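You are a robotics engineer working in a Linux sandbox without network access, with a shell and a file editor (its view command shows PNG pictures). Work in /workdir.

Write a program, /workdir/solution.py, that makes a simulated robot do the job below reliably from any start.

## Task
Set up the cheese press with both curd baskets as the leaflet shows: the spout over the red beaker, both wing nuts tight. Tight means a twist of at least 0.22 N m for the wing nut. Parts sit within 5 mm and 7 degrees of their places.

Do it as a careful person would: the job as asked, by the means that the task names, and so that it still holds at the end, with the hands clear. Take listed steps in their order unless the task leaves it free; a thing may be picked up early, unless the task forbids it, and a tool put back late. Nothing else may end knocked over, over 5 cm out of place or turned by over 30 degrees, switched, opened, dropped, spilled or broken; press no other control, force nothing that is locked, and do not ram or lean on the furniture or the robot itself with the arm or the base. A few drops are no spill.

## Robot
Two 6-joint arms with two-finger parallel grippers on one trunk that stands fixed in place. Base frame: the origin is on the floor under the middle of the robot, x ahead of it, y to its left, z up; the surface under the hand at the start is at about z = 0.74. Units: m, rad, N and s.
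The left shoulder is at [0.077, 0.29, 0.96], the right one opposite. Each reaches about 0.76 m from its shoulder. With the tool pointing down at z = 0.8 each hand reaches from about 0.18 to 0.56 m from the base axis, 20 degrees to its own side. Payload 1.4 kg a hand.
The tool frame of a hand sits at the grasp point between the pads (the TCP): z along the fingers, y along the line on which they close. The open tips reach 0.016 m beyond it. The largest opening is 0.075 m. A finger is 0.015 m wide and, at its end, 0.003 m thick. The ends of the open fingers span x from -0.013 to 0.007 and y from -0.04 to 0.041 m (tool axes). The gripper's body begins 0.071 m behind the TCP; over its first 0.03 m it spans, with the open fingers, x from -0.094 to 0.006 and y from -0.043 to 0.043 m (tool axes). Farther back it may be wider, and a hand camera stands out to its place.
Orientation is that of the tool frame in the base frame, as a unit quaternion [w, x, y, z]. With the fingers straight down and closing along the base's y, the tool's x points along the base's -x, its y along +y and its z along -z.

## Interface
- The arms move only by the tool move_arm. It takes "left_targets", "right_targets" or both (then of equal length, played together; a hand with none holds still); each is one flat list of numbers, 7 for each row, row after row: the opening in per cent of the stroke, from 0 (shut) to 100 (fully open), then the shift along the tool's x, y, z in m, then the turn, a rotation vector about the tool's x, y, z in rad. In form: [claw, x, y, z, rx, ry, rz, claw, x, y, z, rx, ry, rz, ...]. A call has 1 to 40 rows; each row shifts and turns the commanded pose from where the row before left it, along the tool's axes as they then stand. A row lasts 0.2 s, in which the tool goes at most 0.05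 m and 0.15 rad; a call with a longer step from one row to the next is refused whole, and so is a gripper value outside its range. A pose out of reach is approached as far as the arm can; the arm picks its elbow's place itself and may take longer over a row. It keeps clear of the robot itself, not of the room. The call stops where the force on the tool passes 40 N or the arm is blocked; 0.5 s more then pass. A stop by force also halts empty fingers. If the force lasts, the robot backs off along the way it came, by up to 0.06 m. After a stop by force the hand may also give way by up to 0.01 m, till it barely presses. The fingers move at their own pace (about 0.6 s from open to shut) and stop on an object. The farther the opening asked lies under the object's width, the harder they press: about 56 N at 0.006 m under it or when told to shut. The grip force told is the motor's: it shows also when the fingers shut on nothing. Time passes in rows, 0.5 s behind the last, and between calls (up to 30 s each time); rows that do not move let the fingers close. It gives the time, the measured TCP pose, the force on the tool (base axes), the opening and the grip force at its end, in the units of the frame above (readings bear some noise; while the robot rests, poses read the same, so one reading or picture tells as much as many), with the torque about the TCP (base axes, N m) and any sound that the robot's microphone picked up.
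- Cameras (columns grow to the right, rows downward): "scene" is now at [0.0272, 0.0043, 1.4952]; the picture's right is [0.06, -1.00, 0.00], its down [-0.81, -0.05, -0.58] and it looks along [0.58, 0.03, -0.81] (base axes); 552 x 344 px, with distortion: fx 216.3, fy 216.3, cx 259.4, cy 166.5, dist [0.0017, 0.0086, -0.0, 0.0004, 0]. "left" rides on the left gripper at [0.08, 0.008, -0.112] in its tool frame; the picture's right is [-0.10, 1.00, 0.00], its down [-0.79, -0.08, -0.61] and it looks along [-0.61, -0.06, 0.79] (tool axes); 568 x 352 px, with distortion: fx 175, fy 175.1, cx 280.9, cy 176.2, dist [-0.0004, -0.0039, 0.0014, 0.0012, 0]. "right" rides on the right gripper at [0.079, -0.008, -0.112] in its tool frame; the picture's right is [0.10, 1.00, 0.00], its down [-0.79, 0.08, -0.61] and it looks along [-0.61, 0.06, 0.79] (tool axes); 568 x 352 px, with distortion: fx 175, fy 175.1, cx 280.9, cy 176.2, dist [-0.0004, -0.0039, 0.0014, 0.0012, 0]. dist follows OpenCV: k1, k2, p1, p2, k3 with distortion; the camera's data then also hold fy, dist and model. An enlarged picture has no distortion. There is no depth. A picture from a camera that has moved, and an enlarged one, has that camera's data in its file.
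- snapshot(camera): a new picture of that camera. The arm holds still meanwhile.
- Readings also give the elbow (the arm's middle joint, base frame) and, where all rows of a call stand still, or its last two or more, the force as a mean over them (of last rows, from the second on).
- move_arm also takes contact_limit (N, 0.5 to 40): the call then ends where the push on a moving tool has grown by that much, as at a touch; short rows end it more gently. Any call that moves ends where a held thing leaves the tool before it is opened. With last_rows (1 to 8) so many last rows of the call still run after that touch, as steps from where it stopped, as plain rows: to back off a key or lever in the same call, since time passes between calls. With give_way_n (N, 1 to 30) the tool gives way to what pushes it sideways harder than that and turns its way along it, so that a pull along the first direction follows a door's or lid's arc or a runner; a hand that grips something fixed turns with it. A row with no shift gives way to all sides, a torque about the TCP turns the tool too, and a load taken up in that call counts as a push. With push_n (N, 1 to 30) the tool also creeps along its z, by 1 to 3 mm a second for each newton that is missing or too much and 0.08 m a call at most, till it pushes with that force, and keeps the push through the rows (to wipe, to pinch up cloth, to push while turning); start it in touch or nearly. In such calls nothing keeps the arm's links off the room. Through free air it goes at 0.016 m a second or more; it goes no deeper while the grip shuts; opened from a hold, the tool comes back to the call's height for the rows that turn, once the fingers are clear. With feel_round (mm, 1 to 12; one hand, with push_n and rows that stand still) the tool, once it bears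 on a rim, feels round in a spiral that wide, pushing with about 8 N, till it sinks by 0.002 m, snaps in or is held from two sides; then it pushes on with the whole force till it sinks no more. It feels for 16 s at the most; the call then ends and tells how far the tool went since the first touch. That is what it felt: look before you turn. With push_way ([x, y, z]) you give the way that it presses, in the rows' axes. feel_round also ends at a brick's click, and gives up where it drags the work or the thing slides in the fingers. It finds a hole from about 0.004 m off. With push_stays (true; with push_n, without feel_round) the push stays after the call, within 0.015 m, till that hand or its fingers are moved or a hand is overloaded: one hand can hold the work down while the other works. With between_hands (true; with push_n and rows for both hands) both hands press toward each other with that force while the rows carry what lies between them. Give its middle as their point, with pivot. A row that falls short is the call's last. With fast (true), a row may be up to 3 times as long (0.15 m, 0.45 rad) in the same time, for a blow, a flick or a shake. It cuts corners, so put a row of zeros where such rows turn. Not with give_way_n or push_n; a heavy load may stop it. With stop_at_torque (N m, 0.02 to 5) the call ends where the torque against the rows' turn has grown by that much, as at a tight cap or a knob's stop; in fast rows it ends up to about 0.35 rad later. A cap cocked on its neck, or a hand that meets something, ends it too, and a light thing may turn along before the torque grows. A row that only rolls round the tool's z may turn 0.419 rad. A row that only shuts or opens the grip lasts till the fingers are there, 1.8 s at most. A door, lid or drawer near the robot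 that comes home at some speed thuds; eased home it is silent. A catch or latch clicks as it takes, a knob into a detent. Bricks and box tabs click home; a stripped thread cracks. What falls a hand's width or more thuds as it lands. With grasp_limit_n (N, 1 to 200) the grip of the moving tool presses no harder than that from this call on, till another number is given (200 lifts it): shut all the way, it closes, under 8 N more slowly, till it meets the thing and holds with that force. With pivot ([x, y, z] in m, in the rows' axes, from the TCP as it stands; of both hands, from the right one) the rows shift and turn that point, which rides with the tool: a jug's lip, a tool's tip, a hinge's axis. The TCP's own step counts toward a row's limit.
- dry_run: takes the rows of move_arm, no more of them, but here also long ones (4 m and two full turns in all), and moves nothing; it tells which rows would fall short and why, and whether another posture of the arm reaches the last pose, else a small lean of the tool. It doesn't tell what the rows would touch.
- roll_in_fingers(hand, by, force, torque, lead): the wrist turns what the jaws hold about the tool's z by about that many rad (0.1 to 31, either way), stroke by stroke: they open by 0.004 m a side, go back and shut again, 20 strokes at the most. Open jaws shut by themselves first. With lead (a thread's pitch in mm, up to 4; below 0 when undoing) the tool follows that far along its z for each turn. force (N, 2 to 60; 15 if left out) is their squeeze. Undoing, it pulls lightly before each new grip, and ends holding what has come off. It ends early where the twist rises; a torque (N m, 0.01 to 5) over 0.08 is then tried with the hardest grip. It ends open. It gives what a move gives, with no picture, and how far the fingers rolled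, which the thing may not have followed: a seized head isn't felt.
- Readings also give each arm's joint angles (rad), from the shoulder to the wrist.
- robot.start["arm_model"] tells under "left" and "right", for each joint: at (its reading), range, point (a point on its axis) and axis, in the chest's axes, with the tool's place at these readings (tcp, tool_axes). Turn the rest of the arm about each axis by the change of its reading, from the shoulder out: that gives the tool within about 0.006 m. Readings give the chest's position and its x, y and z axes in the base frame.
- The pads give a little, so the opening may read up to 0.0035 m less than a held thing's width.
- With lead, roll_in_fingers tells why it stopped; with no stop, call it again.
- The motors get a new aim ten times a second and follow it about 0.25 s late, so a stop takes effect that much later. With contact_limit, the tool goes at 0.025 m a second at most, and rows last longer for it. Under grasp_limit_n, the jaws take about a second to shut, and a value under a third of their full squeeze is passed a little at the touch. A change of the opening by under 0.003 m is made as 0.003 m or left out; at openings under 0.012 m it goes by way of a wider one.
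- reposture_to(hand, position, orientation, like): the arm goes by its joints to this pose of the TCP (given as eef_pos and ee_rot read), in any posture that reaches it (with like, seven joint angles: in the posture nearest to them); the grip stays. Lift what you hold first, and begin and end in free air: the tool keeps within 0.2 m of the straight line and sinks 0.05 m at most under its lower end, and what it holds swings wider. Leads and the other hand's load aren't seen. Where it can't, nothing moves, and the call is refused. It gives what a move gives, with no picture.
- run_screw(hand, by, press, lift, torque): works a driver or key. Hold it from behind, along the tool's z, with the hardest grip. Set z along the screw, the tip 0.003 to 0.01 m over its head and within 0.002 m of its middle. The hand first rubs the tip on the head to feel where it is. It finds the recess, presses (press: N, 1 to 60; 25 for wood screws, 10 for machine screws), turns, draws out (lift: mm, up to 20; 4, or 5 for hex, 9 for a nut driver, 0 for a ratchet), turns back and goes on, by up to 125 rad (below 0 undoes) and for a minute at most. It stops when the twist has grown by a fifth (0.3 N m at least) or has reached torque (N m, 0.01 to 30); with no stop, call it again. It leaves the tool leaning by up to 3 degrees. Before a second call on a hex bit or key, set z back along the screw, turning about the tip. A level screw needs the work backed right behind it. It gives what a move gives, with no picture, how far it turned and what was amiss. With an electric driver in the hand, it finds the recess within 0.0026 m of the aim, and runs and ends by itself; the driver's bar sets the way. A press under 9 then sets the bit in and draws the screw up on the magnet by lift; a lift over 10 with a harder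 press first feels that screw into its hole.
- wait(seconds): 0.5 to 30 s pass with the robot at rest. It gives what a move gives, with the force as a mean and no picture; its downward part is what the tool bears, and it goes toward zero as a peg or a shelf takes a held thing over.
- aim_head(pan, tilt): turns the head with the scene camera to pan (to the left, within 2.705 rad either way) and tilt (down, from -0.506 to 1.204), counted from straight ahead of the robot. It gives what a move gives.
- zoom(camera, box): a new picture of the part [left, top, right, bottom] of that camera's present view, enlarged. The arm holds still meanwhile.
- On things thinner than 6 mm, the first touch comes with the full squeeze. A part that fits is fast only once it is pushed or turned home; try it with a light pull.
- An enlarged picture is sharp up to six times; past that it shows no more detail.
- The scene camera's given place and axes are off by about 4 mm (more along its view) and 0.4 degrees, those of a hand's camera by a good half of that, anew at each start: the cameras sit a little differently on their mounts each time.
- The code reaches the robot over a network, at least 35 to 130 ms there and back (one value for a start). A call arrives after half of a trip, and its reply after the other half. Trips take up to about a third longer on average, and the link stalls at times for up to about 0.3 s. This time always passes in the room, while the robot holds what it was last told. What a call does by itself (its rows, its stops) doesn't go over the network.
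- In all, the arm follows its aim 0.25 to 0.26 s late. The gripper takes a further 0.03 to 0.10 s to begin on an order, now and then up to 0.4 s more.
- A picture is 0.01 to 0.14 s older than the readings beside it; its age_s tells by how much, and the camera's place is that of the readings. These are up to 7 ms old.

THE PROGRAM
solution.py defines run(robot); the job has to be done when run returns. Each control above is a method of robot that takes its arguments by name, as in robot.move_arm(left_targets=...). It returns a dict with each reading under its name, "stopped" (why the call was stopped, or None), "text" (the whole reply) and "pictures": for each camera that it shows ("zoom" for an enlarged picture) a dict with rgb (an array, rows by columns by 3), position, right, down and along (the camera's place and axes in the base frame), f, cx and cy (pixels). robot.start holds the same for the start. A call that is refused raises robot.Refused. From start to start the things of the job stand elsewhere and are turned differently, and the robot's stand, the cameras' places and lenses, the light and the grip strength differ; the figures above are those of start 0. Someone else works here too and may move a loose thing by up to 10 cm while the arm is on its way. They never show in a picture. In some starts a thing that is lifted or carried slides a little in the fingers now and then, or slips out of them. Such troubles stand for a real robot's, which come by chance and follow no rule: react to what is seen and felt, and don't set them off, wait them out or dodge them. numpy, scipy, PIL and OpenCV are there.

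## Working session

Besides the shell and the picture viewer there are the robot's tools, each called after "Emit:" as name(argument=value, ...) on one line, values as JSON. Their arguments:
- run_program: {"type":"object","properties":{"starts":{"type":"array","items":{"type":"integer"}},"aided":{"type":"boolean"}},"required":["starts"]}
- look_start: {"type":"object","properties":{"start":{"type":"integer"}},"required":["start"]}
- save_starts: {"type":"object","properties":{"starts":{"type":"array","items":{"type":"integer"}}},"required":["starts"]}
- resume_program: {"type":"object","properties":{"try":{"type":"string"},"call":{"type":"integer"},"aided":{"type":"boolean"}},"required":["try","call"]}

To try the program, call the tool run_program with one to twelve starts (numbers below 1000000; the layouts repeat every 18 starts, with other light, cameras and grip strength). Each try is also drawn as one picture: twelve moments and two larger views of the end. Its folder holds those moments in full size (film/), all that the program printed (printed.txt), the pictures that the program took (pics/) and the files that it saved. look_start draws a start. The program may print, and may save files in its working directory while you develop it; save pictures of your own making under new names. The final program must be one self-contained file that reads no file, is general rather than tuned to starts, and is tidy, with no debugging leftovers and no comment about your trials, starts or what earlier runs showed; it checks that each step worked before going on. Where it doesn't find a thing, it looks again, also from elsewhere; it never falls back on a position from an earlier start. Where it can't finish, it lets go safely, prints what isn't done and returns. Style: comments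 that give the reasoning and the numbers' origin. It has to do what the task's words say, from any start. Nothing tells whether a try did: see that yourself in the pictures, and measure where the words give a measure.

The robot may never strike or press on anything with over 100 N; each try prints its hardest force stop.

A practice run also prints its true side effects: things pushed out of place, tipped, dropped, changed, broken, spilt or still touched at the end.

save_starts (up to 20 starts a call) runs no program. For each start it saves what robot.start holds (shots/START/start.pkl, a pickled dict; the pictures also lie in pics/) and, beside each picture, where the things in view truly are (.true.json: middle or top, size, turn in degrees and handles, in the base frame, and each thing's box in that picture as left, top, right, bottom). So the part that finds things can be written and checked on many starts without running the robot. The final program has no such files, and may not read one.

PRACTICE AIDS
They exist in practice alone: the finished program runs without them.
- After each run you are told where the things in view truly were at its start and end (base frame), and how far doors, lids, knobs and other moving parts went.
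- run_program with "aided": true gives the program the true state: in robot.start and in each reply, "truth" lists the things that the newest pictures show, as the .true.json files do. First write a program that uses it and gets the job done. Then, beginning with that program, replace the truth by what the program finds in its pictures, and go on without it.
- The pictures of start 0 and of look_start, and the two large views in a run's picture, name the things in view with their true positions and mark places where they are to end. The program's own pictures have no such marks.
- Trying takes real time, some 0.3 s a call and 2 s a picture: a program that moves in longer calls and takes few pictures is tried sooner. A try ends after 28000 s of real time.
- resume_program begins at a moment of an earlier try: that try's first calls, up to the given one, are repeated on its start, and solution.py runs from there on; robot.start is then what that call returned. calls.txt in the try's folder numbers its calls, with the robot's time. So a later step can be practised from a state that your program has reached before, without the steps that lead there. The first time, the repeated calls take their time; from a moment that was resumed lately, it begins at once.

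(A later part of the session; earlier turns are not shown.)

```bash
cd /workdir; cat src/s0_head.py src/s1_geometry.py src/s2_shapes.py
```

```text
"""Sets up the cheese press in the leaflet's order.

The arms' readings are degrees off, while the parts fit within a millimetre.  So the program
keeps one Kalman filter over the arms' errors, the cameras' mounts and every part's pose, and
feeds it with edge-model fits from enlarged pictures.  Contact is sensed as lag: the soft arm
falls behind its command when something bears it.

Poses are 4x4 matrices, in metres and radians.  The parts' sizes are written in millimetres;
they were measured in enlarged pictures of the parts.
"""
import cv2
import numpy as np
from scipy.linalg import block_diag
from scipy.sparse.csgraph import dijkstra
from scipy.spatial import ConvexHull
from scipy.spatial.transform import Rotation

MM = 1e-3
DEG = np.pi / 180
X, Y, Z = range(3)
TABLE = 0.74    # height of the table top, from the task
RANDOM = np.random.default_rng(0)   # all searches draw from this, so a run can be repeated


class Trouble(Exception):
    """A step did not work out."""


class Slip(Trouble):
    """What the fingers held has left them."""


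# ---------------------------------------------------------------------------- poses

def shift(offset):
    """The pose (or poses) that only shifts."""
    offset = np.asarray(offset, float)
    pose = np.zeros(offset.shape[:-1] + (4, 4)) + np.eye(4)
    pose[..., :3, 3] = offset
    return pose


def rise(height):
    """The pose (or poses) that only shifts along z."""
    return shift(np.multiply.outer(height, [0, 0, 1]))


def spin(axis, angle):
    """The pose (or poses) that only turns about X, Y or Z."""
    angle = np.asarray(angle, float)
    i, j = (axis + 1) % 3, (axis + 2) % 3
    pose = np.zeros(angle.shape + (4, 4)) + np.eye(4)
    pose[..., i, i] = pose[..., j, j] = np.cos(angle)
    pose[..., j, i] = np.sin(angle)
    pose[..., i, j] = -np.sin(angle)
    return pose


def nudge(step):
    """The pose (or poses) of a step: three numbers of shift, then a rotation vector."""
    step = np.asarray(step, float)
    pose = shift(step[..., :3])
    turns = Rotation.from_rotvec(step[..., 3:].reshape(-1, 3))
    pose[..., :3, :3] = turns.as_matrix().reshape(step.shape[:-1] + (3, 3))
    return pose


def inverse(pose):
    back = np.zeros_like(pose) + np.eye(4)
    back[..., :3, :3] = np.swapaxes(pose[..., :3, :3], -1, -2)
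    back[..., :3, 3:] = -back[..., :3, :3] @ pose[..., :3, 3:]
    return back


def gap(start, end):
    """The step that leads from start to end, in start's axes."""
    between = inverse(start) @ end
    turn = Rotation.from_matrix(between[..., :3, :3]).as_rotvec()
    return np.concatenate([between[..., :3, 3], turn], -1)


def carry(pose, points):
    """Points given in the pose's axes, in the axes that the pose is given in."""
    points = np.asarray(points, float)
    if points.ndim == 1:
        return pose[..., :3, :3] @ points + pose[..., :3, 3]
    return points @ np.swapaxes(pose[..., :3, :3], -1, -2) + pose[..., None, :3, 3]


def adjoint(pose):
    """Takes a small step in the pose's axes to the same step in the outer axes."""
    turn = pose[:3, :3]
    matrix = block_diag(turn, turn)
    matrix[:3, 3:] = np.cross(pose[:3, 3], turn.T).T
    return matrix


def length(vector):
    return np.sqrt(np.einsum('...i,...i->...', vector, vector))


def heading(pose):
    """Angle of the pose's x axis, seen from above."""
    return np.arctan2(pose[..., 1, 0], pose[..., 0, 0])


def tilt(pose):
    """Angle between the pose's z axis and the vertical."""
    return np.arccos(np.clip(pose[..., 2, 2], -1, 1))


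def upright(pose, height):
    """The pose with its tilt taken out, set at the given height."""
    return shift([pose[0, 3], pose[1, 3], height]) @ spin(Z, heading(pose))


def wrapped(angle, period=2 * np.pi):
    return (angle + period / 2) % period - period / 2


# ---------------------------------------------------------------------------- shapes
# A part is a list of tubes and prisms.  Each gives the edges that a camera would see, tells
# which points it hides from an eye, and how far points are from it.

SKIN = 0.3 * MM     # a shape is shrunk by this much when hiding, so that its own edges show


def shares(span, spacing, least):
    """Evenly spread shares of a span, about the spacing apart."""
    count = max(least, int(span / spacing))
    return (np.arange(count) + 0.5) / count


class Tube:
    """An upright tube, or a cylinder if inner is 0.  Sizes are given in mm."""

    def __init__(self, outer, inner, low, high, at=(0, 0), shows='top mouth foot sides'):
        self.outer, self.inner, self.low, self.high = np.multiply([outer, inner, low, high], MM)
        self.at = np.array([*at, 0]) * MM
        self.shows = shows

    def edges(self, eye, spacing):
        angle = 2 * np.pi * shares(2 * np.pi * self.outer, spacing, 16)
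        out = np.stack([np.cos(angle), np.sin(angle), 0 * angle], 1)
        circles = (('top', self.outer, self.high), ('mouth', self.inner, self.high),
                   ('foot', self.outer, self.low), ('throat', self.inner, self.low))
        edges = [(self.at + radius * out + [0, 0, z], out[:, [1, 0, 2]] * [-1, 1, 0])
                 for name, radius, z in circles if radius and name in self.shows]
        if 'sides' in self.shows:
            x, y, _ = eye - self.at
            z = self.low + (self.high - self.low) * shares(self.high - self.low, spacing, 2)
            for side in (-1, 1):
                graze = np.arctan2(y, x) + side * np.arccos(min(1, self.outer / np.hypot(x, y)))
                foot = self.at + self.outer * np.array([np.cos(graze), np.sin(graze), 0])
                edges.append((foot + np.outer(z, [0, 0, 1]), np.tile([0, 0, 1.], (len(z), 1))))
        return edges

    def hides(self, points, eye):
        start, ray = points - self.at, eye - points
        climb = np.where(np.abs(ray[:, 2]) < 1e-9, 1e-9, ray[:, 2])
        ends = (np.array([[self.low + SKIN], [self.high - SKIN]]) - start[:, 2]) / climb
        run = (ray[:, :2] ** 2).sum(1) + 1e-12
        nearest = -(start[:, :2] * ray[:, :2]).sum(1) / run
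        miss = (start[:, :2] ** 2).sum(1) - nearest ** 2 * run

        def half_chord(radius):
            return np.sqrt(np.maximum(radius ** 2 - miss, 0) / run)

        wall = half_chord(self.outer - SKIN)
        enter = np.maximum(np.maximum(ends.min(0), nearest - wall), 0)
        leave = np.minimum(np.minimum(ends.max(0), nearest + wall), 1)
        bore = half_chord(self.inner + SKIN) if self.inner else 0
        return (leave > enter) & ((enter < nearest - bore) | (leave > nearest + bore))

    def distance(self, points):
        radius = length(points[:, :2] - self.at[:2])
        across = np.maximum(radius - self.outer, self.inner - radius if self.inner else -1)
        along = np.maximum(points[:, 2] - self.high, self.low - points[:, 2])
        return (np.hypot(np.maximum(across, 0), np.maximum(along, 0))
                + np.minimum(np.maximum(across, along), 0))


class Prism:
    """A convex outline swept along an axis from low to high.  Sizes are given in mm."""

    def __init__(self, outline, low, high, axis=Z, shows=True):
        outline, n = np.array(outline, float), len(outline)
        corners = np.concatenate([np.insert(outline, axis, end, 1) for end in (low, high)]) * MM
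        self.faces = np.unique(ConvexHull(corners).equations.round(9), axis=0)
        self.lines = [(corners[a], corners[b] - corners[a]) for i in range(n * shows)
                      for a, b in ((i, (i + 1) % n), (n + i, n + (i + 1) % n), (i, n + i))]
        self.corners = corners

    def edges(self, eye, spacing):
        edges = []
        for start, run in self.lines:
            points = start + np.outer(shares(length(run), spacing, 1), run)
            edges.append((points, np.tile(run / length(run), (len(points), 1))))
        return edges

    def hides(self, points, eye):
        height = points @ self.faces[:, :3].T + self.faces[:, 3] + SKIN
        climb = (eye - points) @ self.faces[:, :3].T
        crossing = -height / np.where(np.abs(climb) < 1e-12, 1e-12, climb)
        enter = np.where(climb < 0, crossing, 0).max(1).clip(0)
        return enter < np.where(climb >= 0, crossing, 1).min(1).clip(None, 1)

    def distance(self, points):
        return (points @ self.faces[:, :3].T + self.faces[:, 3]).max(1)


def box(x0, x1, y0, y1, z0, z1, **options):
    return Prism([(x0, y0), (x1, y0), (x1, y1), (x0, y1)], z0, z1, **options)


class Model:
    """The shapes of one kind of part, with a ball round them all for quick tests."""

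    def __init__(self, name, shapes, mass=0.0):
        self.name, self.shapes, self.mass = name, shapes, mass
        hull = np.concatenate([shape.corners if isinstance(shape, Prism) else shape.at + [
            (shape.outer * np.cos(angle), shape.outer * np.sin(angle), z)
            for angle in np.arange(16) * np.pi / 8 for z in (shape.low, shape.high)]
            for shape in shapes])
        self.hull = hull
        self.round = all(isinstance(shape, Tube) for shape in shapes)
        self.middle = (hull.min(0) + hull.max(0)) / 2
        self.radius = length(hull - self.middle).max()
        self.height = hull[:, 2].max()
        points = RANDOM.uniform(hull.min(0), hull.max(0), (5000, 3))
        self.inside = points[self.distance(points) < 0][:80]

    def outline(self, eye, f):
        """Points on the edges that the part itself leaves in view, their tangents and edges.

        They lie about 6 pixels apart in a picture of focal length f.
        """
        spacing = max(6 * self.distance(eye[None])[0] / f, 0.7 * MM)
        edges = [edge for shape in self.shapes for edge in shape.edges(eye, spacing)]
        points, tangents = (np.concatenate(column) for column in zip(*edges))
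        number = np.repeat(np.arange(len(edges)), [len(edge[0]) for edge in edges])
        seen = ~self.hides(points, eye)
        return points[seen], tangents[seen], number[seen]

    def hides(self, points, eye):
        return np.any([shape.hides(points, eye) for shape in self.shapes], 0)

    def distance(self, points):
        return np.min([shape.distance(points) for shape in self.shapes], 0)


# Each part's origin lies under its middle.  The press has its rods along x and the beaker's
# ring toward -y; the tray has its spout toward -y; the nut has its wings along x.
ROD_X, ROD_TOP, RING_Y, PLINTH, PEDESTAL = 88, 223, -82.7, 22, 58
WING = [(8.2, 1.4), (12, 2.1), (21.9, 11.1), (21.9, 19.9), (18.1, 23), (12.9, 21), (6.9, 11.4)]
PRESS = Model('press', [
    box(-112, 112, -118, 70, 4, PLINTH),
    Tube(56, 0, PLINTH, PEDESTAL),
    Tube(27, 23, PLINTH, 24.2, at=(0, RING_Y), shows='top mouth'),
    *[Tube(3.8, 0, PLINTH, 63, at=(x, y), shows='sides') for x in (-42.7, 42.7)
      for y in (-42.7, 42.7)],
    *[Tube(3.8, 0, 30, ROD_TOP - 1.5, at=(x, 0), shows='sides') for x in (-ROD_X, ROD_X)],
    *[Tube(2.9, 0, ROD_TOP - 1.5, ROD_TOP, at=(x, 0), shows='top')
      for x in (-ROD_X, ROD_X)]])
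BEAKER = Model('beaker', [Tube(22, 18.9, 1, 32), Tube(21, 0, 0, 3, shows='')], 0.03)
TRAY = Model('tray', [Tube(55, 52.4, 1.6, 18, shows='top mouth foot'),
                      Tube(53, 0, 0, 4, shows=''), box(-9, 9, -76, -54, 3, 11.6)], 0.1)
PLATE = Model('drip plate', [Tube(55, 52.4, 8.5, 25, shows='top mouth foot'),
                             Tube(53, 0, 7, 11, shows=''), Tube(26, 23, 0, 7, shows='')], 0.12)
BASKET = Model('basket', [Tube(48, 45.4, 50.4, 52, shows='top'),
                          Tube(48, 43.9, 1.4, 50.4, shows='mouth foot sides'),
                          Tube(44, 0, 0, 28, shows='top')], 0.25)
FOLLOWER = Model('follower', [Tube(42.5, 0, 2, 11, shows='top foot'),
                              Tube(22, 0, 0, 30.5, shows=''), Tube(22, 0, 11, 12, shows='foot'),
                              Tube(20.4, 0, 30.5, 32, shows='top')], 0.06)
BAR = Model('bar', [box(-108, 108, -17, 17, 0, 18),
                    *[Tube(4.7, 0, 17, 18, at=(x, 0), shows='top')
                      for x in (-ROD_X, ROD_X)]], 0.08)
WASHER = Model('washer', [Tube(12, 4.5, 0, 2, shows='top mouth')])
NUT = Model('wing nut', [Tube(8.35, 4.2, 0, 11.1),
                         *[Prism(np.multiply(WING, [side, 1]), -1.85, 1.85, axis=Y)
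                           for side in (-1, 1)]])
RAILS = (25, 72)
BOARD = Model('parts board', [box(-22, 22, -95, 95, 0, 8),
                              *[box(-20, 20, y - 4.2, y + 4.2, 8, 16) for y in RAILS]])
LEAFLET = Model('leaflet', [Prism([(-140, 0), (53, 0), (0, 265)], -210, 210, axis=X)])
# The grey plate that carries the shoulders, in the base frame above the table's height.
CHASSIS = Model('chassis', [box(-400, 162, -432, 432, -100, 130, shows=False)])
```

```bash
cd /workdir; cat src/s3_belief.py src/s4_arm.py
```

```text
# ---------------------------------------------------------------------------- belief

class Belief:
    """One Kalman filter over everything that is known only roughly.

    Its members hold their own estimates; each gives pose(), jacobian() (the small step of that
    pose, in the base frame, for each of the filter's numbers) and correct(step).
    """

    def __init__(self):
        self.cov = np.zeros((0, 0))
        self.members = []

    def enrol(self, member, sigma):
        first = len(self.cov)
        self.cov = block_diag(self.cov, np.diag(np.square(sigma)))
        self.members.append(member)
        return slice(first, len(self.cov))

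    def fade(self, slots, keep, doubt):
        """Keeps a share of what is known of these numbers and adds fresh doubt (a covariance)."""
        self.cov[slots, :] *= keep
        self.cov[:, slots] *= keep
        self.cov[slots, slots] += doubt

    def relative(self, observer, thing):
        """The thing's pose in the observer's axes, and its jacobian in the thing's axes."""
        pose = thing.pose()
        jacobian = adjoint(inverse(pose)) @ (thing.jacobian() - observer.jacobian())
        return inverse(observer.pose()) @ pose, jacobian

    def doubt(self, observer, thing):
        jacobian = self.relative(observer, thing)[1]
        return jacobian @ self.cov @ jacobian.T

    def fuse(self, observer, thing, seen, information, pull):
        """Takes in a fit: the relative pose seen, its information, and the edges' pull there."""
        taken = np.zeros(len(self.cov))
        for _ in range(3):      # repeated, since the first corrections are some degrees large
            expected, jacobian = self.relative(observer, thing)
            spread = self.cov @ jacobian.T
            gain = spread @ np.linalg.inv(np.eye(6) + information @ jacobian @ spread)
            step = gain @ (information @ (gap(expected, seen) + jacobian @ taken) + pull) - taken
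            for member in self.members:
                member.correct(step[member.slots])
            taken += step
        self.cov -= gain @ information @ spread.T
        self.cov = (self.cov + self.cov.T) / 2


def sigmas(across, height, tipping, turning):
    """Six standard deviations of a pose from four, given in mm and degrees."""
    return np.array([across * MM] * 2 + [height * MM] + [tipping * DEG] * 2 + [turning * DEG])


class Frame:
    """A pose relative to a parent (None: the base frame), as a member of the belief."""

    def __init__(self, belief, parent, local, sigma):
        self.belief, self.parent, self.local = belief, parent, local
        self.slots = belief.enrol(self, sigma)

    def pose(self):
        return self.parent.pose() @ self.local if self.parent else self.local

    def jacobian(self):
        jacobian = self.parent.jacobian() if self.parent else np.zeros((6, len(self.belief.cov)))
        jacobian[:, self.slots] += adjoint(self.pose())
        return jacobian

    def correct(self, step):
        self.local = self.local @ nudge(step)

    def put(self, parent, pose, doubt):
        """Starts afresh from this pose in the base frame, from now on riding on the parent."""
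        self.parent = parent
        self.local = inverse(parent.pose()) @ pose if parent else pose
        self.belief.fade(self.slots, 0, doubt)

    def loosen(self, doubt):
        self.belief.fade(self.slots, 1, doubt)


class Thing(Frame):
    def __init__(self, belief, model, pose):
        super().__init__(belief, None, pose, np.zeros(6))
        self.model = model

    def lies(self):
        return tilt(self.pose()) > 60 * DEG

    def level(self):
        """Its pose for grasping: a nut on its side rocks, but the fingers have to stay level."""
        pose = self.pose()
        if not self.lies():
            return pose
        return pose @ spin(Z, -np.arctan(pose[2, 0] / pose[2, 1]))

    def doubts(self, across, height, tipping, turning):
        """The covariance, in its own axes, for sigmas() about its middle in the base's axes."""
        pose = self.pose()
        spread = adjoint(inverse(pose) @ shift(carry(pose, self.model.middle))) * sigmas(
            across, height, tipping, turning)
        if self.model.round:    # its turn cannot be seen, so it is left as it is
            spread[5] = 0
        return spread @ spread.T

    def rests(self, across, turning):
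        """The doubts of a part that rests on a level surface."""
        rocking = np.diag([0, 0, 0, 0, 0, 10 * DEG * self.lies()]) ** 2
        return self.doubts(across, 0.3, 2 if self.lies() else 0.3, turning) + rocking


# ---------------------------------------------------------------------------- arms
# Links and ranges are those of robot.start["arm_model"], counted alike for both arms, and with
# the third, fourth and fifth joint at zero when the forearm is level and the tool points down.

UPPER_ARM, FOREARM, FOREARM_KINK, WRIST_DROP, SHOULDER_OUT = 0.264, 0.245, 0.06, 0.074, 0.02
DOWN = spin(Y, np.pi)
WRIST_TO_TOOL = shift([-0.044, 0, -0.1663]) @ DOWN
LINKS = shift([[0, 0, 0], [SHOULDER_OUT, 0, 0], [0, 0, UPPER_ARM], [FOREARM, 0, FOREARM_KINK],
               [0, 0, -WRIST_DROP], [0, 0, 0]])
AXES = (Z, Y, Y, Y, X, Z)
# The elbow is straight at -1.33.  Beyond -0.9 it gains under 1 cm of reach, but the tool jumps.
LOWEST = np.array([-2.58, -1.535, -0.9, -3.106, -1.535, -2.059])
HIGHEST = np.array([2.58, 2.059, 1.483, -0.035, 1.535, 2.059])
LEVERS = np.array([0.45, 0.45, 0.35, 0.2, 0.17, 0.08])     # the hand's way per radian, roughly
STIFFNESS = np.array([90, 90, 90, 10, 10, 10])      # N m per radian, from pressing on the table
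STROKE = 0.075


def link_poses(foot, joints):
    """The six links' poses and the tool's, for one set of joint angles or many."""
    poses = [foot]
    for index, (link, axis) in enumerate(zip(LINKS, AXES)):
        poses.append(poses[-1] @ link @ spin(axis, joints[..., index]))
    return poses[1:] + [poses[-1] @ WRIST_TO_TOOL]


def joints_for(foot, tool):
    """The joint angles for tool poses; out of reach, the elbow comes out straight."""
    wrist = inverse(foot) @ tool @ inverse(WRIST_TO_TOOL)
    swing = np.arctan2(wrist[..., 1, 3], wrist[..., 0, 3])
    wrist = spin(Z, -swing) @ wrist
    pitch = np.arctan2(wrist[..., 0, 2], wrist[..., 2, 2])
    side = -np.arcsin(np.clip(wrist[..., 1, 2], -1, 1))
    roll = heading(spin(X, -side) @ spin(Y, -pitch) @ wrist)
    out = wrist[..., 0, 3] - SHOULDER_OUT + WRIST_DROP * np.sin(pitch)
    up = wrist[..., 2, 3] + WRIST_DROP * np.cos(pitch)
    span, forearm = np.hypot(out, up), np.hypot(FOREARM, FOREARM_KINK)
    cosine = (UPPER_ARM ** 2 + span ** 2 - forearm ** 2) / (2 * UPPER_ARM * span)
    shoulder = np.arctan2(out, up) - np.arccos(np.clip(cosine, -1, 1))
    slope = np.arctan2(FOREARM_KINK, FOREARM) - np.arctan2(
        up - UPPER_ARM * np.cos(shoulder), out - UPPER_ARM * np.sin(shoulder))
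    return np.stack([swing, shoulder, slope - shoulder, pitch - slope, side, roll], -1)


def leeway(joints):
    """How far the joints are from the ends of their ranges; negative beyond them."""
    return np.minimum(joints - LOWEST, HIGHEST - joints).min(-1)


def travel_cost(start, end):
    return length((end - start) * LEVERS)


def sag_pattern(joints):
    """How gravity's bending of the joints varies with the posture, for five unknown amounts."""
    slope = joints[..., 1] + joints[..., 2]
    pitch = slope + joints[..., 3]
    pattern = np.zeros(joints.shape + (5,))
    pattern[..., 1, 0] = np.sin(joints[..., 1])
    pattern[..., 1, 1] = pattern[..., 2, 2] = np.cos(slope)
    pattern[..., 3, 3] = np.sin(pitch)
    pattern[..., 4, 4] = np.sin(joints[..., 4]) * np.cos(pitch)
    return pattern


def finger_balls():
    """Balls (x, y, z, radius) that fill the finger on the +y side when the hand is shut.

    In pictures the finger is a wedge: one edge straight at x = 7 mm, the other slanting.
    """
    balls = []
    for z in (14.5, 9, 3, -5, -14, -25, -37, -50, -62):
        radius = np.interp(z, [-55, -14, 16], [24, 6.5, 3]) / 2
        back = np.interp(z, [-56, -45, -30, -5, 16], [-94, -66, -47, -24, -8]) + radius
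        count = int((7 - radius - back) / (5 + radius)) + 2
        balls += [(x, radius, z, radius) for x in np.linspace(back, 7 - radius, count)]
    return np.array(balls) * MM


FINGER = finger_balls()
# The gripper's body, its motor, the camera's stalk and the camera, in the tool's axes.
PALM = np.array([(x, y, -80, 17) for x in (-80, -56, -32, -8) for y in (-30, 0, 30)]
                + [(-44, 0, z, 33) for z in (-110, -140)]
                + [(x, 0, -128, 9) for x in (0, 20, 40, 60)] + [(91, 0, -126, 22)]) * MM
# Wrist, forearm and upper arm, by the number of the link that they ride on.  The shoulder can
# hide things but not hit them, so its balls are apart.
LIMBS = [(3, np.array([(0, 0, -74, 40), (65, 0, -70, 42), (40, 0, -20, 38)]) * MM),
         (2, np.array([(x, 0, 55, 45) for x in (40, 90, 140, 195, 245)]) * MM),
         (1, np.array([(0, 0, z, 50) for z in (198, 264)]) * MM)]
SHOULDER = [(1, np.array([(0, 0, z, 55) for z in (0, 66, 132)]) * MM)]
# The fingertips' corners in the tool's axes, and the middle of the pads just behind them.
TIP_CORNERS = np.array([(7, 0, 16), (-8, 0, 16)]) * MM
PAD = np.array([0, 0, 9]) * MM
PLAY = np.array([1.5, 1.5, 1.5, 2.5, 2.5, 2.5]) * 1e-3   # backlash and flex, per joint
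MOST_LEAD = sigmas(6, 6, 1, 1)      # friction holds the tool this far off at most


def hand_balls(width):
    finger = FINGER + [0, width / 2, 0, 0]
    return np.concatenate([finger, finger * [1, -1, 1, 1], PALM])


class Arm:
    """One arm: what its readings mean, and how to move it.

    The true joint angles are the readings plus an offset, sag and play; the foot is off too.
    All poses that go in and out are true ones.
    """

    def __init__(self, robot, belief, side):
        self.robot, self.belief, self.side = robot, belief, side
        self.sign = 1 if side == 'left' else -1
        self.foot = shift([0.06, 0.3 * self.sign, 0.96])
        self.errors = np.zeros(20)
        self.offset, self.sag, self.foot_error, self.play = np.split(self.errors, [6, 11, 14])
        self.slots = belief.enrol(self, np.r_[[1 * DEG] * 3, [3.5 * DEG] * 3, [0.004] * 5,
                                              [12 * MM] * 3, PLAY])
        self.joints = None
        self.read(robot.start)
        self.command = self.reading     # the pose last commanded, in the readings' terms
        self.lead = np.zeros(6)         # a step added to the tool's aim, to make up for friction
        self.opening = self.width
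        self.held = None

    def read(self, reply):
        w, x, y, z = reply[self.side + '_ee_rot']
        reading = shift(reply[self.side + '_eef_pos'])
        reading[:3, :3] = Rotation.from_quat([x, y, z, w]).as_matrix()
        self.width = reply[self.side + '_width']
        self.squeeze = reply[self.side + '_grasp_force']
        self.wrench = np.r_[reply[self.side + '_force'], reply[self.side + '_moment']]
        self.stand_at(reading)

    def stand_at(self, reading):
        """Takes a new reading.  What is known of the play is lost over about a radian's travel."""
        joints = joints_for(self.foot, reading)
        if self.joints is not None:
            keep = np.exp(-length(joints - self.joints))
            self.play *= keep
            self.belief.fade(slice(self.slots.stop - 6, self.slots.stop), keep,
                             np.diag(PLAY ** 2 * (1 - keep ** 2)))
        self.reading, self.joints = reading, joints

    def bend(self, joints):
        return self.offset + self.play + sag_pattern(joints) @ self.sag

    def links(self, joints):
        return link_poses(shift(self.foot_error) @ self.foot, joints + self.bend(joints))

    def solve(self, tool):
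        """The joint readings at which the tool truly has these poses."""
        joints = joints_for(shift(self.foot_error) @ self.foot, tool)
        return joints - self.bend(joints - self.offset)

    def pose(self):
        return self.links(self.joints)[-1]

    def jacobian(self):
        screws = np.stack([adjoint(link)[:, 3 + axis]
                           for link, axis in zip(self.links(self.joints), AXES)], 1)
        jacobian = np.zeros((6, len(self.belief.cov)))
        jacobian[:, self.slots] = np.hstack([screws, screws @ sag_pattern(self.joints),
                                             np.eye(6, 3), screws])
        return jacobian

    def correct(self, step):
        self.errors += step

    def balls(self, joints, width, limbs=LIMBS):
        """Centres and radii of the balls that fill the hand and the arm."""
        links = self.links(joints)
        groups = [(links[-1], hand_balls(width))] + [(links[i], balls) for i, balls in limbs]
        return (np.concatenate([carry(pose, balls[:, :3]) for pose, balls in groups], -2),
                np.concatenate([balls[:, 3] for _, balls in groups]))

    def droop(self, joints):
        """How far the soft joints yield to the weight of what the hand holds."""
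        if not self.held:
            return 0
        *links, tool = self.links(joints)
        load = carry(tool @ self.held.local, self.held.model.middle)
        levers = [np.cross(link[..., :3, axis], load - link[..., :3, 3])[..., 2]
                  for link, axis in zip(links, AXES)]
        return -9.81 * self.held.model.mass * np.stack(levers, -1) / STIFFNESS

    def send(self, joints, **options):
        """Plays these joint readings as rows.  A stop by force or a block is a trouble."""
        joints = np.asarray(joints)
        poses = link_poses(self.foot, joints - self.droop(joints))[-1] @ nudge(self.lead)
        for first in range(0, len(poses), 40):
            part = poses[first:first + 40]
            steps = gap(np.concatenate([[self.command], part[:-1]]), part)
            rows = np.insert(steps, 0, 100 * np.clip(self.opening / STROKE, 0, 1), 1)
            reply = self.robot.move_arm(**{self.side + '_targets': rows.ravel().tolist()},
                                        **options)
            self.command = part[-1]
            self.read(reply)
            if reply['stopped']:
                self.command = self.reading
                self.lead[:] = 0
                kind = Slip if 'left the tool' in reply['stopped'] else Trouble
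                raise kind(f'the {self.side} arm was {reply["stopped"]}')

    def aim(self):
        """The joint readings that were last asked for."""
        joints = joints_for(self.foot, self.command @ inverse(nudge(self.lead)))
        return joints + self.droop(joints + self.droop(joints))

    def follow(self, path, stride):
        """Moves through joint readings, with at most stride (one value a leg) to a row."""
        path = np.concatenate([[self.aim()], path])
        tools = link_poses(self.foot, path)[-1]
        legs = gap(tools[:-1], tools[1:])
        rows = np.maximum(length(legs[:, :3]) / stride, length(legs[:, 3:]) / np.minimum(
            0.12, 10 * np.asarray(stride)))
        clock = np.r_[0, np.cumsum(rows + 1e-9)]
        ticks = np.linspace(0, clock[-1], int(clock[-1]) + 2)[1:]
        self.send(np.stack([np.interp(ticks, clock, angles) for angles in path.T], 1))

    def sweep(self, tools, stride):
        """Moves the tool through these poses."""
        path = self.solve(tools)
        if np.any(path < LOWEST - [0, 0, 0.25, 0, 0, 0] - 0.02) or np.any(path > HIGHEST + 0.02):
            raise Trouble(f'the {self.side} arm cannot reach that far')
        self.follow(path, stride)

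    def glide(self, tool, stride=8 * MM):
        """Moves the tool in a straight line."""
        start = self.links(self.aim())[-1]
        step = gap(start, tool)
        count = int(length(step[:3]) / 0.01 + length(step[3:]) / 0.05) + 1
        self.sweep(start @ nudge(np.outer(np.arange(1, count + 1) / count, step)), stride)

    def miss(self, tool, point):
        """From where the point (tool axes) is to where it would be with the tool at this pose."""
        return carry(tool, point) - carry(self.pose(), point)

    def steer(self, tool, point, onward=0.0, free=False):
        """One step of aiming past friction: takes up most of the miss.

        Except in free air the height is left alone, so that the aim does not wind up against
        what bears the tool.
        """
        level = rise(0 if free else self.miss(tool, point)[2]) @ self.pose()
        self.lead += 0.7 * gap(level, tool)
        self.lead = self.lead.clip(-MOST_LEAD, MOST_LEAD)
        self.send([self.solve(rise(onward) @ tool)])

    def settle(self, tool, point=PAD, within=0.5 * MM, tries=6):
        """Moves to the pose and steers till the point is over its place, at about its height."""
        self.glide(tool)
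        for _ in range(tries):
            miss, turn = self.miss(tool, point), length(gap(self.pose(), tool)[3:])
            off_height = abs(miss[2]) > within + 1.5 * MM
            if length(miss[:2]) < within and turn < 15 * within and not off_height:
                break
            self.steer(tool, point, free=off_height)

    def lower(self, tool, point=PAD, stride=3 * MM, push=4 * MM, guided=False):
        """Sinks to the pose unless something bears the tool first; returns the height left.

        The tool is steered on the way, unless the work itself guides it.  It is borne when it
        stalls although the aim has gone on by push (0.75 N a millimetre) beyond the 3 mm that
        friction lets it trail.
        """
        aim = carry(self.links(self.aim())[-1], point)[2] - carry(tool, point)[2]
        above = -self.miss(tool, point)[2]
        stalled = 0
        while above > 0.5 * MM and (stalled < push or above - aim < 3 * MM + push):
            step = np.clip(above, 1.5 * MM, stride)
            if guided:
                self.send([self.solve(rise(aim - step) @ tool)])
            else:
                self.steer(rise(aim) @ tool, point, -step)
            aim, before, above = aim - step, above, -self.miss(tool, point)[2]
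            stalled = stalled + step if before - above < 0.4 * step else 0
        return above

    def grip(self, opening, **options):
        """Opens or shuts the fingers where they are, and waits for them."""
        self.opening = opening
        self.send([self.aim()] * 2, **options)
```

```bash
cd /workdir; cat src/s5_vision.py src/s6_world.py
```

```text
# ---------------------------------------------------------------------------- vision

DIRECTIONS = 8      # edge directions that the rough search tells apart


def camera_pose(data):
    pose = shift(data['position'])
    axes = np.array([data['right'], data['down'], data['along']], float).T
    pose[:3, :3] = Rotation.from_matrix(axes).as_matrix()
    return pose


class Camera(Frame):
    """The scene camera, or the one on an arm.  The mounts' doubts are those of the task."""

    def __init__(self, robot, belief, data, arm=None):
        self.robot, self.arm = robot, arm
        self.name = arm.side if arm else 'scene'
        self.f, self.centre = data['f'], np.array([data['cx'], data['cy']])
        self.size = np.array(data['rgb'].shape[1::-1])
        if arm:
            self.mount = (shift([0.0795, 0.00777 * arm.sign, -0.112])
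                          @ spin(Z, (90 + 5.58 * arm.sign) * DEG) @ spin(X, -37.73 * DEG))
            # The pictures' places and the tool's readings differ by a constant millimetre.
            self.bias = shift((arm.reading @ self.mount - camera_pose(data))[:3, 3])
            super().__init__(belief, arm, self.mount, sigmas(2, 3, 0.25, 0.25))
        else:
            super().__init__(belief, None, camera_pose(data), sigmas(4, 6, 0.4, 0.4))

    def pixels(self, points):
        """Where points of the base frame lie in the plain view; those behind it lie far off."""
        local = carry(inverse(self.pose()), points)
        return self.f * local[..., :2] / local[..., 2:].clip(0.01) + self.centre

    def enlarge(self, low, high):
        """A picture of the view's part between these pixels, as large as is still of use."""
        least = 1 / 4 if self.arm else 1 / 6
        low, high = np.clip([low, high], 0, self.size)
        half = self.size * np.clip(((high - low) / self.size).max(), least, 1) / 2
        middle = np.clip((low + high) / 2, half, self.size - half)
        corners = [int(round(value)) for value in (*(middle - half), *(middle + half))]
        for _ in range(3):
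            data = self.robot.zoom(camera=self.name, box=corners)['pictures']['zoom']
            if not self.arm:
                break
            before = self.pose()
            self.arm.stand_at(self.bias @ camera_pose(data) @ inverse(self.mount))
            # A picture is older than the place that it tells, so the arm has to be at rest.
            if length(gap(before, self.pose())[:3]) < 0.6 * MM:
                break
            self.arm.read(self.robot.wait(seconds=0.5))
        return Picture(self, data['rgb'], data['f'], (data['cx'], data['cy']))

    def panorama(self, zoom):
        """The whole view as one picture, put together from zoom by zoom enlarged ones."""
        f, centre, step = zoom * self.f, zoom * self.centre, self.size / zoom
        rgb = np.zeros((*zoom * self.size[::-1], 3), np.uint8)
        for corner in np.array(list(np.ndindex(zoom, zoom))) * step:
            tile = self.enlarge(corner - 2, corner + step + 2)
            scale = f / tile.f
            cv2.warpAffine(tile.rgb, np.column_stack([np.eye(2) * scale, centre - tile.centre * scale]),
                           rgb.shape[1::-1], rgb, borderMode=cv2.BORDER_TRANSPARENT)
        return Picture(self, rgb, f, centre)


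class Picture:
    """An undistorted picture, with the edge measures that fitting needs."""

    def __init__(self, camera, rgb, f, centre):
        self.camera, self.rgb, self.f, self.centre = camera, rgb, f, np.array(centre)
        self.size = np.array(rgb.shape[1::-1])
        self.smooth = cv2.GaussianBlur(rgb.astype(np.float32), (0, 0), 0.8)
        self.slopes = [cv2.Sobel(self.smooth, -1, *order, scale=1 / 8)
                       for order in ((1, 0), (0, 1))]
        # An edge counts half where its slope is three times the picture's usual one.
        self.knee = max(3, 3 * np.median(length(self.slopes[0][::4, ::4])))
        self.pyramid = []

    def project(self, points):
        """Pixels of points that are given in the camera's axes."""
        return self.f * points[..., :2] / points[..., 2:].clip(0.01) + self.centre

    def inside(self, pixels, border=4):
        return np.all((pixels > border) & (pixels < self.size - 1 - border), -1)

    def strength(self, slope):
        return slope ** 2 / (slope ** 2 + self.knee ** 2)

    def edge_map(self, level):
        """For each direction: the strongest edge across it within 2 ** level pixels or so."""
        if not self.pyramid:
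            dx, dy = self.slopes
            xx, xy, yy = (np.einsum('...i,...i->...', a, b) for a, b in ((dx, dx), (dx, dy),
                                                                          (dy, dy)))
            power = self.strength(np.sqrt(xx + yy))
            normal = np.arctan2(2 * xy, xx - yy) / 2
            self.pyramid.append(np.stack([
                power * np.cos(normal - np.float32(k * np.pi / DIRECTIONS)) ** 6
                for k in range(DIRECTIONS)], -1))
        while len(self.pyramid) <= level:
            self.pyramid.append(cv2.dilate(self.pyramid[-1], np.ones((3, 3)))[::2, ::2].copy())
        return cv2.GaussianBlur(self.pyramid[level], (3, 3), 0)

    def nearest_edges(self, pixels, normals, reach):
        """How far along each normal the best edge lies, and how strong it is."""
        steps = np.arange(-reach - 1, reach + 1.1, 0.5)
        profile = 0
        for aside in (-1.5, 0, 1.5):
            grid = ((pixels + aside * normals[:, ::-1] * [1, -1])[:, None]
                    + steps[:, None] * normals[:, None]).astype(np.float32)
            profile = profile + cv2.remap(self.smooth, grid, None, cv2.INTER_LINEAR,
                                          borderMode=cv2.BORDER_REPLICATE) / 3
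        slope = length(profile[:, 2:] - profile[:, :-2])
        before, here, after, steps = slope[:, :-2], slope[:, 1:-1], slope[:, 2:], steps[2:-2]
        peaks = (here >= before) & (here > after)
        merit = peaks * np.sqrt(here.clip(0, 8 * self.knee)) * np.exp(-(steps / reach) ** 2)
        best = np.arange(len(pixels)), merit.argmax(1)
        curve = np.minimum(before[best] - 2 * here[best] + after[best], -1e-6)
        offset = steps[best[1]] + (0.25 * (before[best] - after[best]) / curve).clip(-0.5, 0.5)
        return offset, self.strength(here[best]) * peaks[best]


class Fit:
    """Fits a model's visible edge points to a picture, near an expected pose."""

    def __init__(self, picture, expected, doubt, outline):
        self.picture, self.expected = picture, expected
        self.doubt = doubt + np.eye(6) * 1e-12
        self.prior = np.linalg.inv(self.doubt)
        self.points, self.tangents, self.edges = outline
        self.distance = np.median(carry(expected, self.points)[:, 2])
        # The models are good to about 0.15 mm, the edges' places to under a pixel.
        self.blur = np.hypot(0.6, 0.15 * MM * picture.f / self.distance)
        trials = [self.refine(pose) for pose in self.rough_poses()]
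        _, self.score, self.pose = max(trials, key=lambda trial: trial[0])

    def linearise(self, pose):
        """The points' pixels, the edges' normals, and the pixels' change for a small step."""
        local = carry(pose, self.points)
        pixels = self.picture.project(local)
        slope = np.concatenate([np.broadcast_to(np.eye(2), (len(local), 2, 2)),
                                -local[:, :2, None] / local[:, 2:, None]], 2)
        slope = (slope * (self.picture.f / local[:, 2:, None])) @ pose[:3, :3]
        along = (slope @ self.tangents[..., None])[..., 0]
        normals = along[:, ::-1] * [-1, 1] / (length(along)[:, None] + 1e-9)
        return pixels, normals, np.concatenate([slope, np.cross(self.points[:, None], slope)], 2)

    def rough_poses(self):
        """Draws poses from the doubt and narrows them down on ever finer edge maps."""
        pixels, normals, moves = (part[::len(self.points) // 120 + 1]
                                  for part in self.linearise(self.expected))
        across = np.einsum('ni,nij->nj', normals, moves)
        stiffness = across.T @ across / len(across)
        direction = np.round(np.arctan2(normals[:, 1], normals[:, 0]) * DIRECTIONS / np.pi)
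        spread = np.sqrt(np.trace(stiffness @ self.doubt))
        steps = np.zeros((1, 6))
        scatter = 2 * self.doubt
        for level in range(int(np.clip(np.log2(spread / 3 + 1e-9), 0, 4)), -1, -1):
            fresh = RANDOM.normal(size=(1500, 6)) @ np.linalg.cholesky(scatter).T
            steps = np.concatenate([steps, steps[np.arange(1500) % len(steps)] + fresh])
            strengths = self.picture.edge_map(level)
            at = np.rint((pixels + np.einsum('nij,kj->kni', moves, steps, optimize=True))
                         / 2 ** level).astype(int).clip(0, np.array(strengths.shape[1::-1]) - 1)
            merit = strengths[at[..., 1], at[..., 0], direction.astype(int) % DIRECTIONS].mean(1)
            ranked = steps[np.argsort(self.penalty(steps) - merit)[:300]]
            kept = []
            while len(ranked) and len(kept) < (12 if level else 5):
                kept.append(ranked[0])
                apart = ranked - ranked[0]
                ranked = ranked[((apart @ stiffness) * apart).sum(1) > (1.5 * 2 ** level) ** 2]
            steps = np.array(kept)
            scatter = np.linalg.inv(self.prior / 2 + stiffness / (0.8 * 2 ** level) ** 2)
        return self.expected @ nudge(np.concatenate([steps, np.zeros((1, 6))]))

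    def penalty(self, steps):
        """A pose five standard deviations off has to match a twentieth of its edges better."""
        return 0.002 * ((steps @ self.prior) * steps).sum(-1)

    def residuals(self, pose, reach):
        pixels, normals, moves = self.linearise(pose)
        offset, strength = self.picture.nearest_edges(pixels, normals, reach)
        return np.einsum('ni,nij->nj', normals, moves), offset, strength

    def refine(self, pose):
        for reach in (5, 4, 3, 3):
            jacobian, offset, strength = self.residuals(pose, reach)
            so_far, step = gap(self.expected, pose), np.zeros(6)
            for _ in range(4):
                miss = (offset - jacobian @ step) / (self.blur * reach / 3)
                weighted = jacobian.T * (strength / (1 + miss ** 2) ** 1.5)
                step = np.linalg.solve(weighted @ jacobian + self.prior,
                                       weighted @ offset - self.prior @ so_far)
            pose = pose @ nudge(step)
        score = np.mean(strength * np.exp(-0.5 * ((offset - jacobian @ step) / self.blur) ** 2))
        return score - self.penalty(gap(self.expected, pose)), score, pose

    def evidence(self):
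        """Information and pull at the fitted pose.

        Each edge as a whole may lie off by the blur, and no fit is trusted below 0.1 mm and
        0.1 degrees; without that, hundreds of points would claim far too much.
        """
        jacobian, offset, strength = self.residuals(self.pose, 3)
        weight = strength / (1 + (offset / self.blur) ** 2) ** 1.5 / 0.6 ** 2
        both = np.column_stack([jacobian, offset])
        member = self.edges == np.unique(self.edges)[:, None]
        sums = member @ (both * weight[:, None])
        normal = (both.T * weight) @ both - sums.T / (member @ weight + 2 / self.blur ** 2) @ sums
        floor = np.diag(sigmas(0.1, 0.1, 0.1, 0.1) ** 2)
        capped = np.linalg.solve(np.eye(6) + normal[:6, :6] @ floor, normal[:6])
        return capped[:, :6], capped[:, 6]


# ---------------------------------------------------------------------------- world

FAR = 0.05      # clearances are told apart only up to here
FOUND = 0.4     # a true fit finds 0.55 to 0.95 of a part's edges, a chance one under 0.3


class World:
    """The belief with its members: looking at things, and keeping clear of them."""

    def __init__(self, robot):
        self.robot = robot
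        self.belief = Belief()
        self.arms = [Arm(robot, self.belief, side) for side in ('left', 'right')]
        for arm in self.arms:
            arm.camera = Camera(robot, self.belief, robot.start['pictures'][arm.side], arm)
        # With the head set so, the whole table is in view; it stays, so its errors stay too.
        robot.aim_head(pan=0.1, tilt=0.9)
        self.scene = Camera(robot, self.belief, robot.snapshot(camera='scene')['pictures']['scene'])
        self.things = []
        self.table = self.add(CHASSIS, rise(TABLE))

    def add(self, model, pose):
        self.things.append(Thing(self.belief, model, pose))
        return self.things[-1]

    def all(self, model):
        return [thing for thing in self.things if thing.model is model]

    def lacks(self, kind):
        return len(self.all(kind.model)) < kind.count

    def hidden(self, points, eye, ignore=(), arms=None):
        """Which points are hidden from the eye, by things or by the arms."""
        hidden = np.zeros(len(points), bool)
        rays = points - eye
        reach = length(rays)
        rays /= reach[:, None]

        def crossed(centres, radii):
            along = (rays @ (centres - eye).T).clip(0, reach[:, None])
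            return length(eye + along[..., None] * rays[:, None] - centres) < radii

        for arm in self.arms if arms is None else arms:
            centres, radii = arm.balls(arm.joints, arm.width, LIMBS + SHOULDER)
            others = length(centres - eye) > 0.04   # not the camera's own case and stalk
            hidden |= crossed(centres[others], radii[others] + 2.5 * MM).any(1)
        for thing in self.things:
            pose, model = thing.pose(), thing.model
            if thing not in ignore and crossed(carry(pose, model.middle)[None], model.radius).any():
                back = inverse(pose)
                hidden |= model.hides(carry(back, points), carry(back, eye))
        return hidden

    def outline(self, camera, thing, picture=None):
        """The thing's edge points in the camera's view or in a picture, and their share of all."""
        pose, eye = thing.pose(), camera.pose()[:3, 3]
        outline = thing.model.outline(carry(inverse(pose), eye), (picture or camera).f)
        points = carry(pose, outline[0])
        if picture:
            seen = picture.inside(picture.project(carry(inverse(camera.pose()), points)))
        else:
            pixels = camera.pixels(points)
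            seen = np.all((pixels > 0) & (pixels < camera.size), 1)
        seen[seen] = ~self.hidden(points[seen], eye, [thing])
        return [part[seen][::seen.sum() // 500 + 1] for part in outline], seen.mean()

    def look(self, camera, things, around=None):
        """Takes one picture of the things, or of the points given, and learns from it.

        Returns each thing's score (the share of its edges found), or None if it is out of view.
        """
        if around is None:
            around = np.concatenate([carry(thing.pose(), self.outline(camera, thing)[0][0])
                                     for thing in things])
        if len(around) < 2:
            return [None] * len(things)
        pixels = camera.pixels(around)
        doubt = self.belief.doubt(camera, things[0])
        margin = 3 + 2 * camera.f * np.sqrt(np.trace(doubt[:3, :3])) / length(
            around.mean(0) - camera.pose()[:3, 3])
        picture = camera.enlarge(pixels.min(0) - margin, pixels.max(0) + margin)
        return [self.recognise(picture, thing) for thing in things]

    def fit(self, picture, thing, jolt=0):
        outline, _ = self.outline(picture.camera, thing, picture)
        if len(outline[0]) < 18:
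            return None
        return Fit(picture, self.belief.relative(picture.camera, thing)[0],
                   self.belief.doubt(picture.camera, thing) + jolt, outline)

    def recognise(self, picture, thing):
        """Fits the thing and learns from it.  A clearly better fit farther off means a jolt."""
        fit = self.fit(picture, thing)
        if not fit:
            return None
        if fit.score < 2 * FOUND:
            jolt = (thing.doubts(4, 4, 7, 7) if thing.parent in self.arms
                    else thing.doubts(1, 1, 1, 1) if thing.parent not in (None, self.table)
                    else thing.rests(4, 5))
            jolted = self.fit(picture, thing, jolt)
            if jolted.score > max(fit.score, FOUND) + 0.12:
                thing.loosen(jolt)
                fit = jolted
        if fit.score > FOUND:
            self.belief.fuse(picture.camera, thing, fit.pose, *fit.evidence())
        return fit.score

    def sees(self, camera, thing):
        return (self.look(camera, [thing])[0] or 0) > FOUND

    def clearance(self, centres, radii, things):
        """For each row of balls: the least distance to these things, up to FAR."""
        least = np.full(centres.shape[:-1], FAR) + radii
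        for thing in things:
            pose, model = thing.pose(), thing.model
            near = length(centres - carry(pose, model.middle)) < model.radius + least
            if near.any():
                distance = model.distance(carry(inverse(pose), centres[near]))
                least[near] = np.minimum(least[near], distance)
        return (least - radii).min(-1)

    def room(self, arm, joints, width):
        """Clearance of the arm and of what it holds, in each of these postures."""
        centres, radii = arm.balls(joints, width)
        if arm.held:
            load = arm.held.model.hull
            centres = np.concatenate([centres, carry(arm.links(joints)[-1] @ arm.held.local,
                                                     load)], 1)
            radii = np.r_[radii, np.full(len(load), 2 * MM)]
        room = self.clearance(centres, radii, [t for t in self.things if t is not arm.held])
        room = np.minimum(room, (centres[..., 2] - radii).min(1) - TABLE)
        other = self.arms[arm is self.arms[0]]
        for centre, radius in zip(*(part[2 * len(FINGER) - 1::2]
                                    for part in other.balls(other.joints, other.width, LIMBS + SHOULDER))):
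            if length(centres[:, 0] - centre).min() < 0.45:
                room = np.minimum(room, (length(centres - centre) - radii).min(1) - radius - 0.02)
        return room

    def route(self, arm, goal):
        """Postures from here to the goal and the room at each, by a tree from either end."""
        width = arm.width if arm.held else max(arm.width, arm.opening)
        ends = np.array([arm.aim(), goal])
        end_room = self.room(arm, ends, width)
        lean = tilt(arm.links(ends)[-1] @ arm.held.local).max() if arm.held else None

        def passable(joints):
            # Near the ends there cannot be more room than at them.
            eased = end_room - 2 * MM + 0.12 * travel_cost(joints[:, None], ends)
            good = self.room(arm, joints, width) > np.minimum(wanted * MM, eased.min(1))
            if arm.held:
                good &= tilt(arm.links(joints)[-1] @ arm.held.local) < lean + 15 * DEG
            return good

        def between(a, b):
            return np.linspace(a, b, int(travel_cost(a, b) / 0.012) + 2)[1:]

        def joined(a, b):
            return passable(between(a, b)[::4]).all() and passable(between(a, b)).all()

        trees = [[ends[0]]], [[ends[1]]]    # each entry is a chain of postures from that end
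        for wanted in (25, 25, 18, 12, 12, 8, 8):
            fresh = self.waypoints(arm, ends)
            fresh = fresh[passable(fresh)][:40]
            for node in [goal, *fresh[travel_cost(fresh[:, None], ends).sum(1).argsort()]]:
                chains = []
                for tree in trees:
                    nearest = sorted(tree[1:], key=lambda chain: travel_cost(chain[-1], node))
                    chain = next((c for c in tree[:1] + nearest[:3] if joined(c[-1], node)), None)
                    if chain:
                        tree.append(chain + [node])
                        chains.append(chain)
                if len(chains) == 2:
                    stops = chains[0] + [node] + chains[1][::-1]
                    path = np.concatenate([between(a, b) for a, b in zip(stops, stops[1:])])
                    return path, self.room(arm, path, width)
        raise Trouble(f'the {arm.side} arm finds no free way')

    def waypoints(self, arm, ends, count=400):
        """Random postures above and between the ends, which keep a load level."""
        tools = arm.links(ends)[-1][RANDOM.integers(2, size=count)]
        places = arm.links(ends[0] + RANDOM.beta(0.4, 0.4, (count, 1)) * (ends[1] - ends[0]))[-1]
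        scatter = RANDOM.uniform(0, 1, count) ** 1.5
        tools = spin(Z, RANDOM.normal(0, 1.2 * scatter)) @ tools
        if not arm.held:
            tools = tools @ spin(Y, RANDOM.normal(0, 0.6 * scatter))
        tools[:, :3, 3] = places[:, :3, 3] + RANDOM.normal(0, 0.1, (count, 3)) * scatter[:, None]
        tools[:, 2, 3] += RANDOM.uniform(0, 0.25, count)
        # From a tight place the way out is mostly straight up, or straight back.
        steps, at = RANDOM.uniform(0.01, 0.05) * np.arange(1, 5)[:, None], arm.links(ends)[-1]
        joints = arm.solve(np.concatenate([*rise(steps) @ at, *at @ rise(-steps), tools]))
        return joints[leeway(joints) > 0.02]

    def travel(self, arm, goal):
        """Takes the arm to a tool pose or to joint readings, slower where there is less room."""
        goal = arm.solve(goal) if np.ndim(goal) == 2 else np.asarray(goal, float)
        arm.lead[:] = 0
        path, room = self.route(arm, goal)
        # The arm cuts corners by about a third of a row, as it follows 0.25 s late.
        arm.follow(path, np.clip(0.8 * room, 8 * MM, 30 * MM if arm.held else 40 * MM))
```

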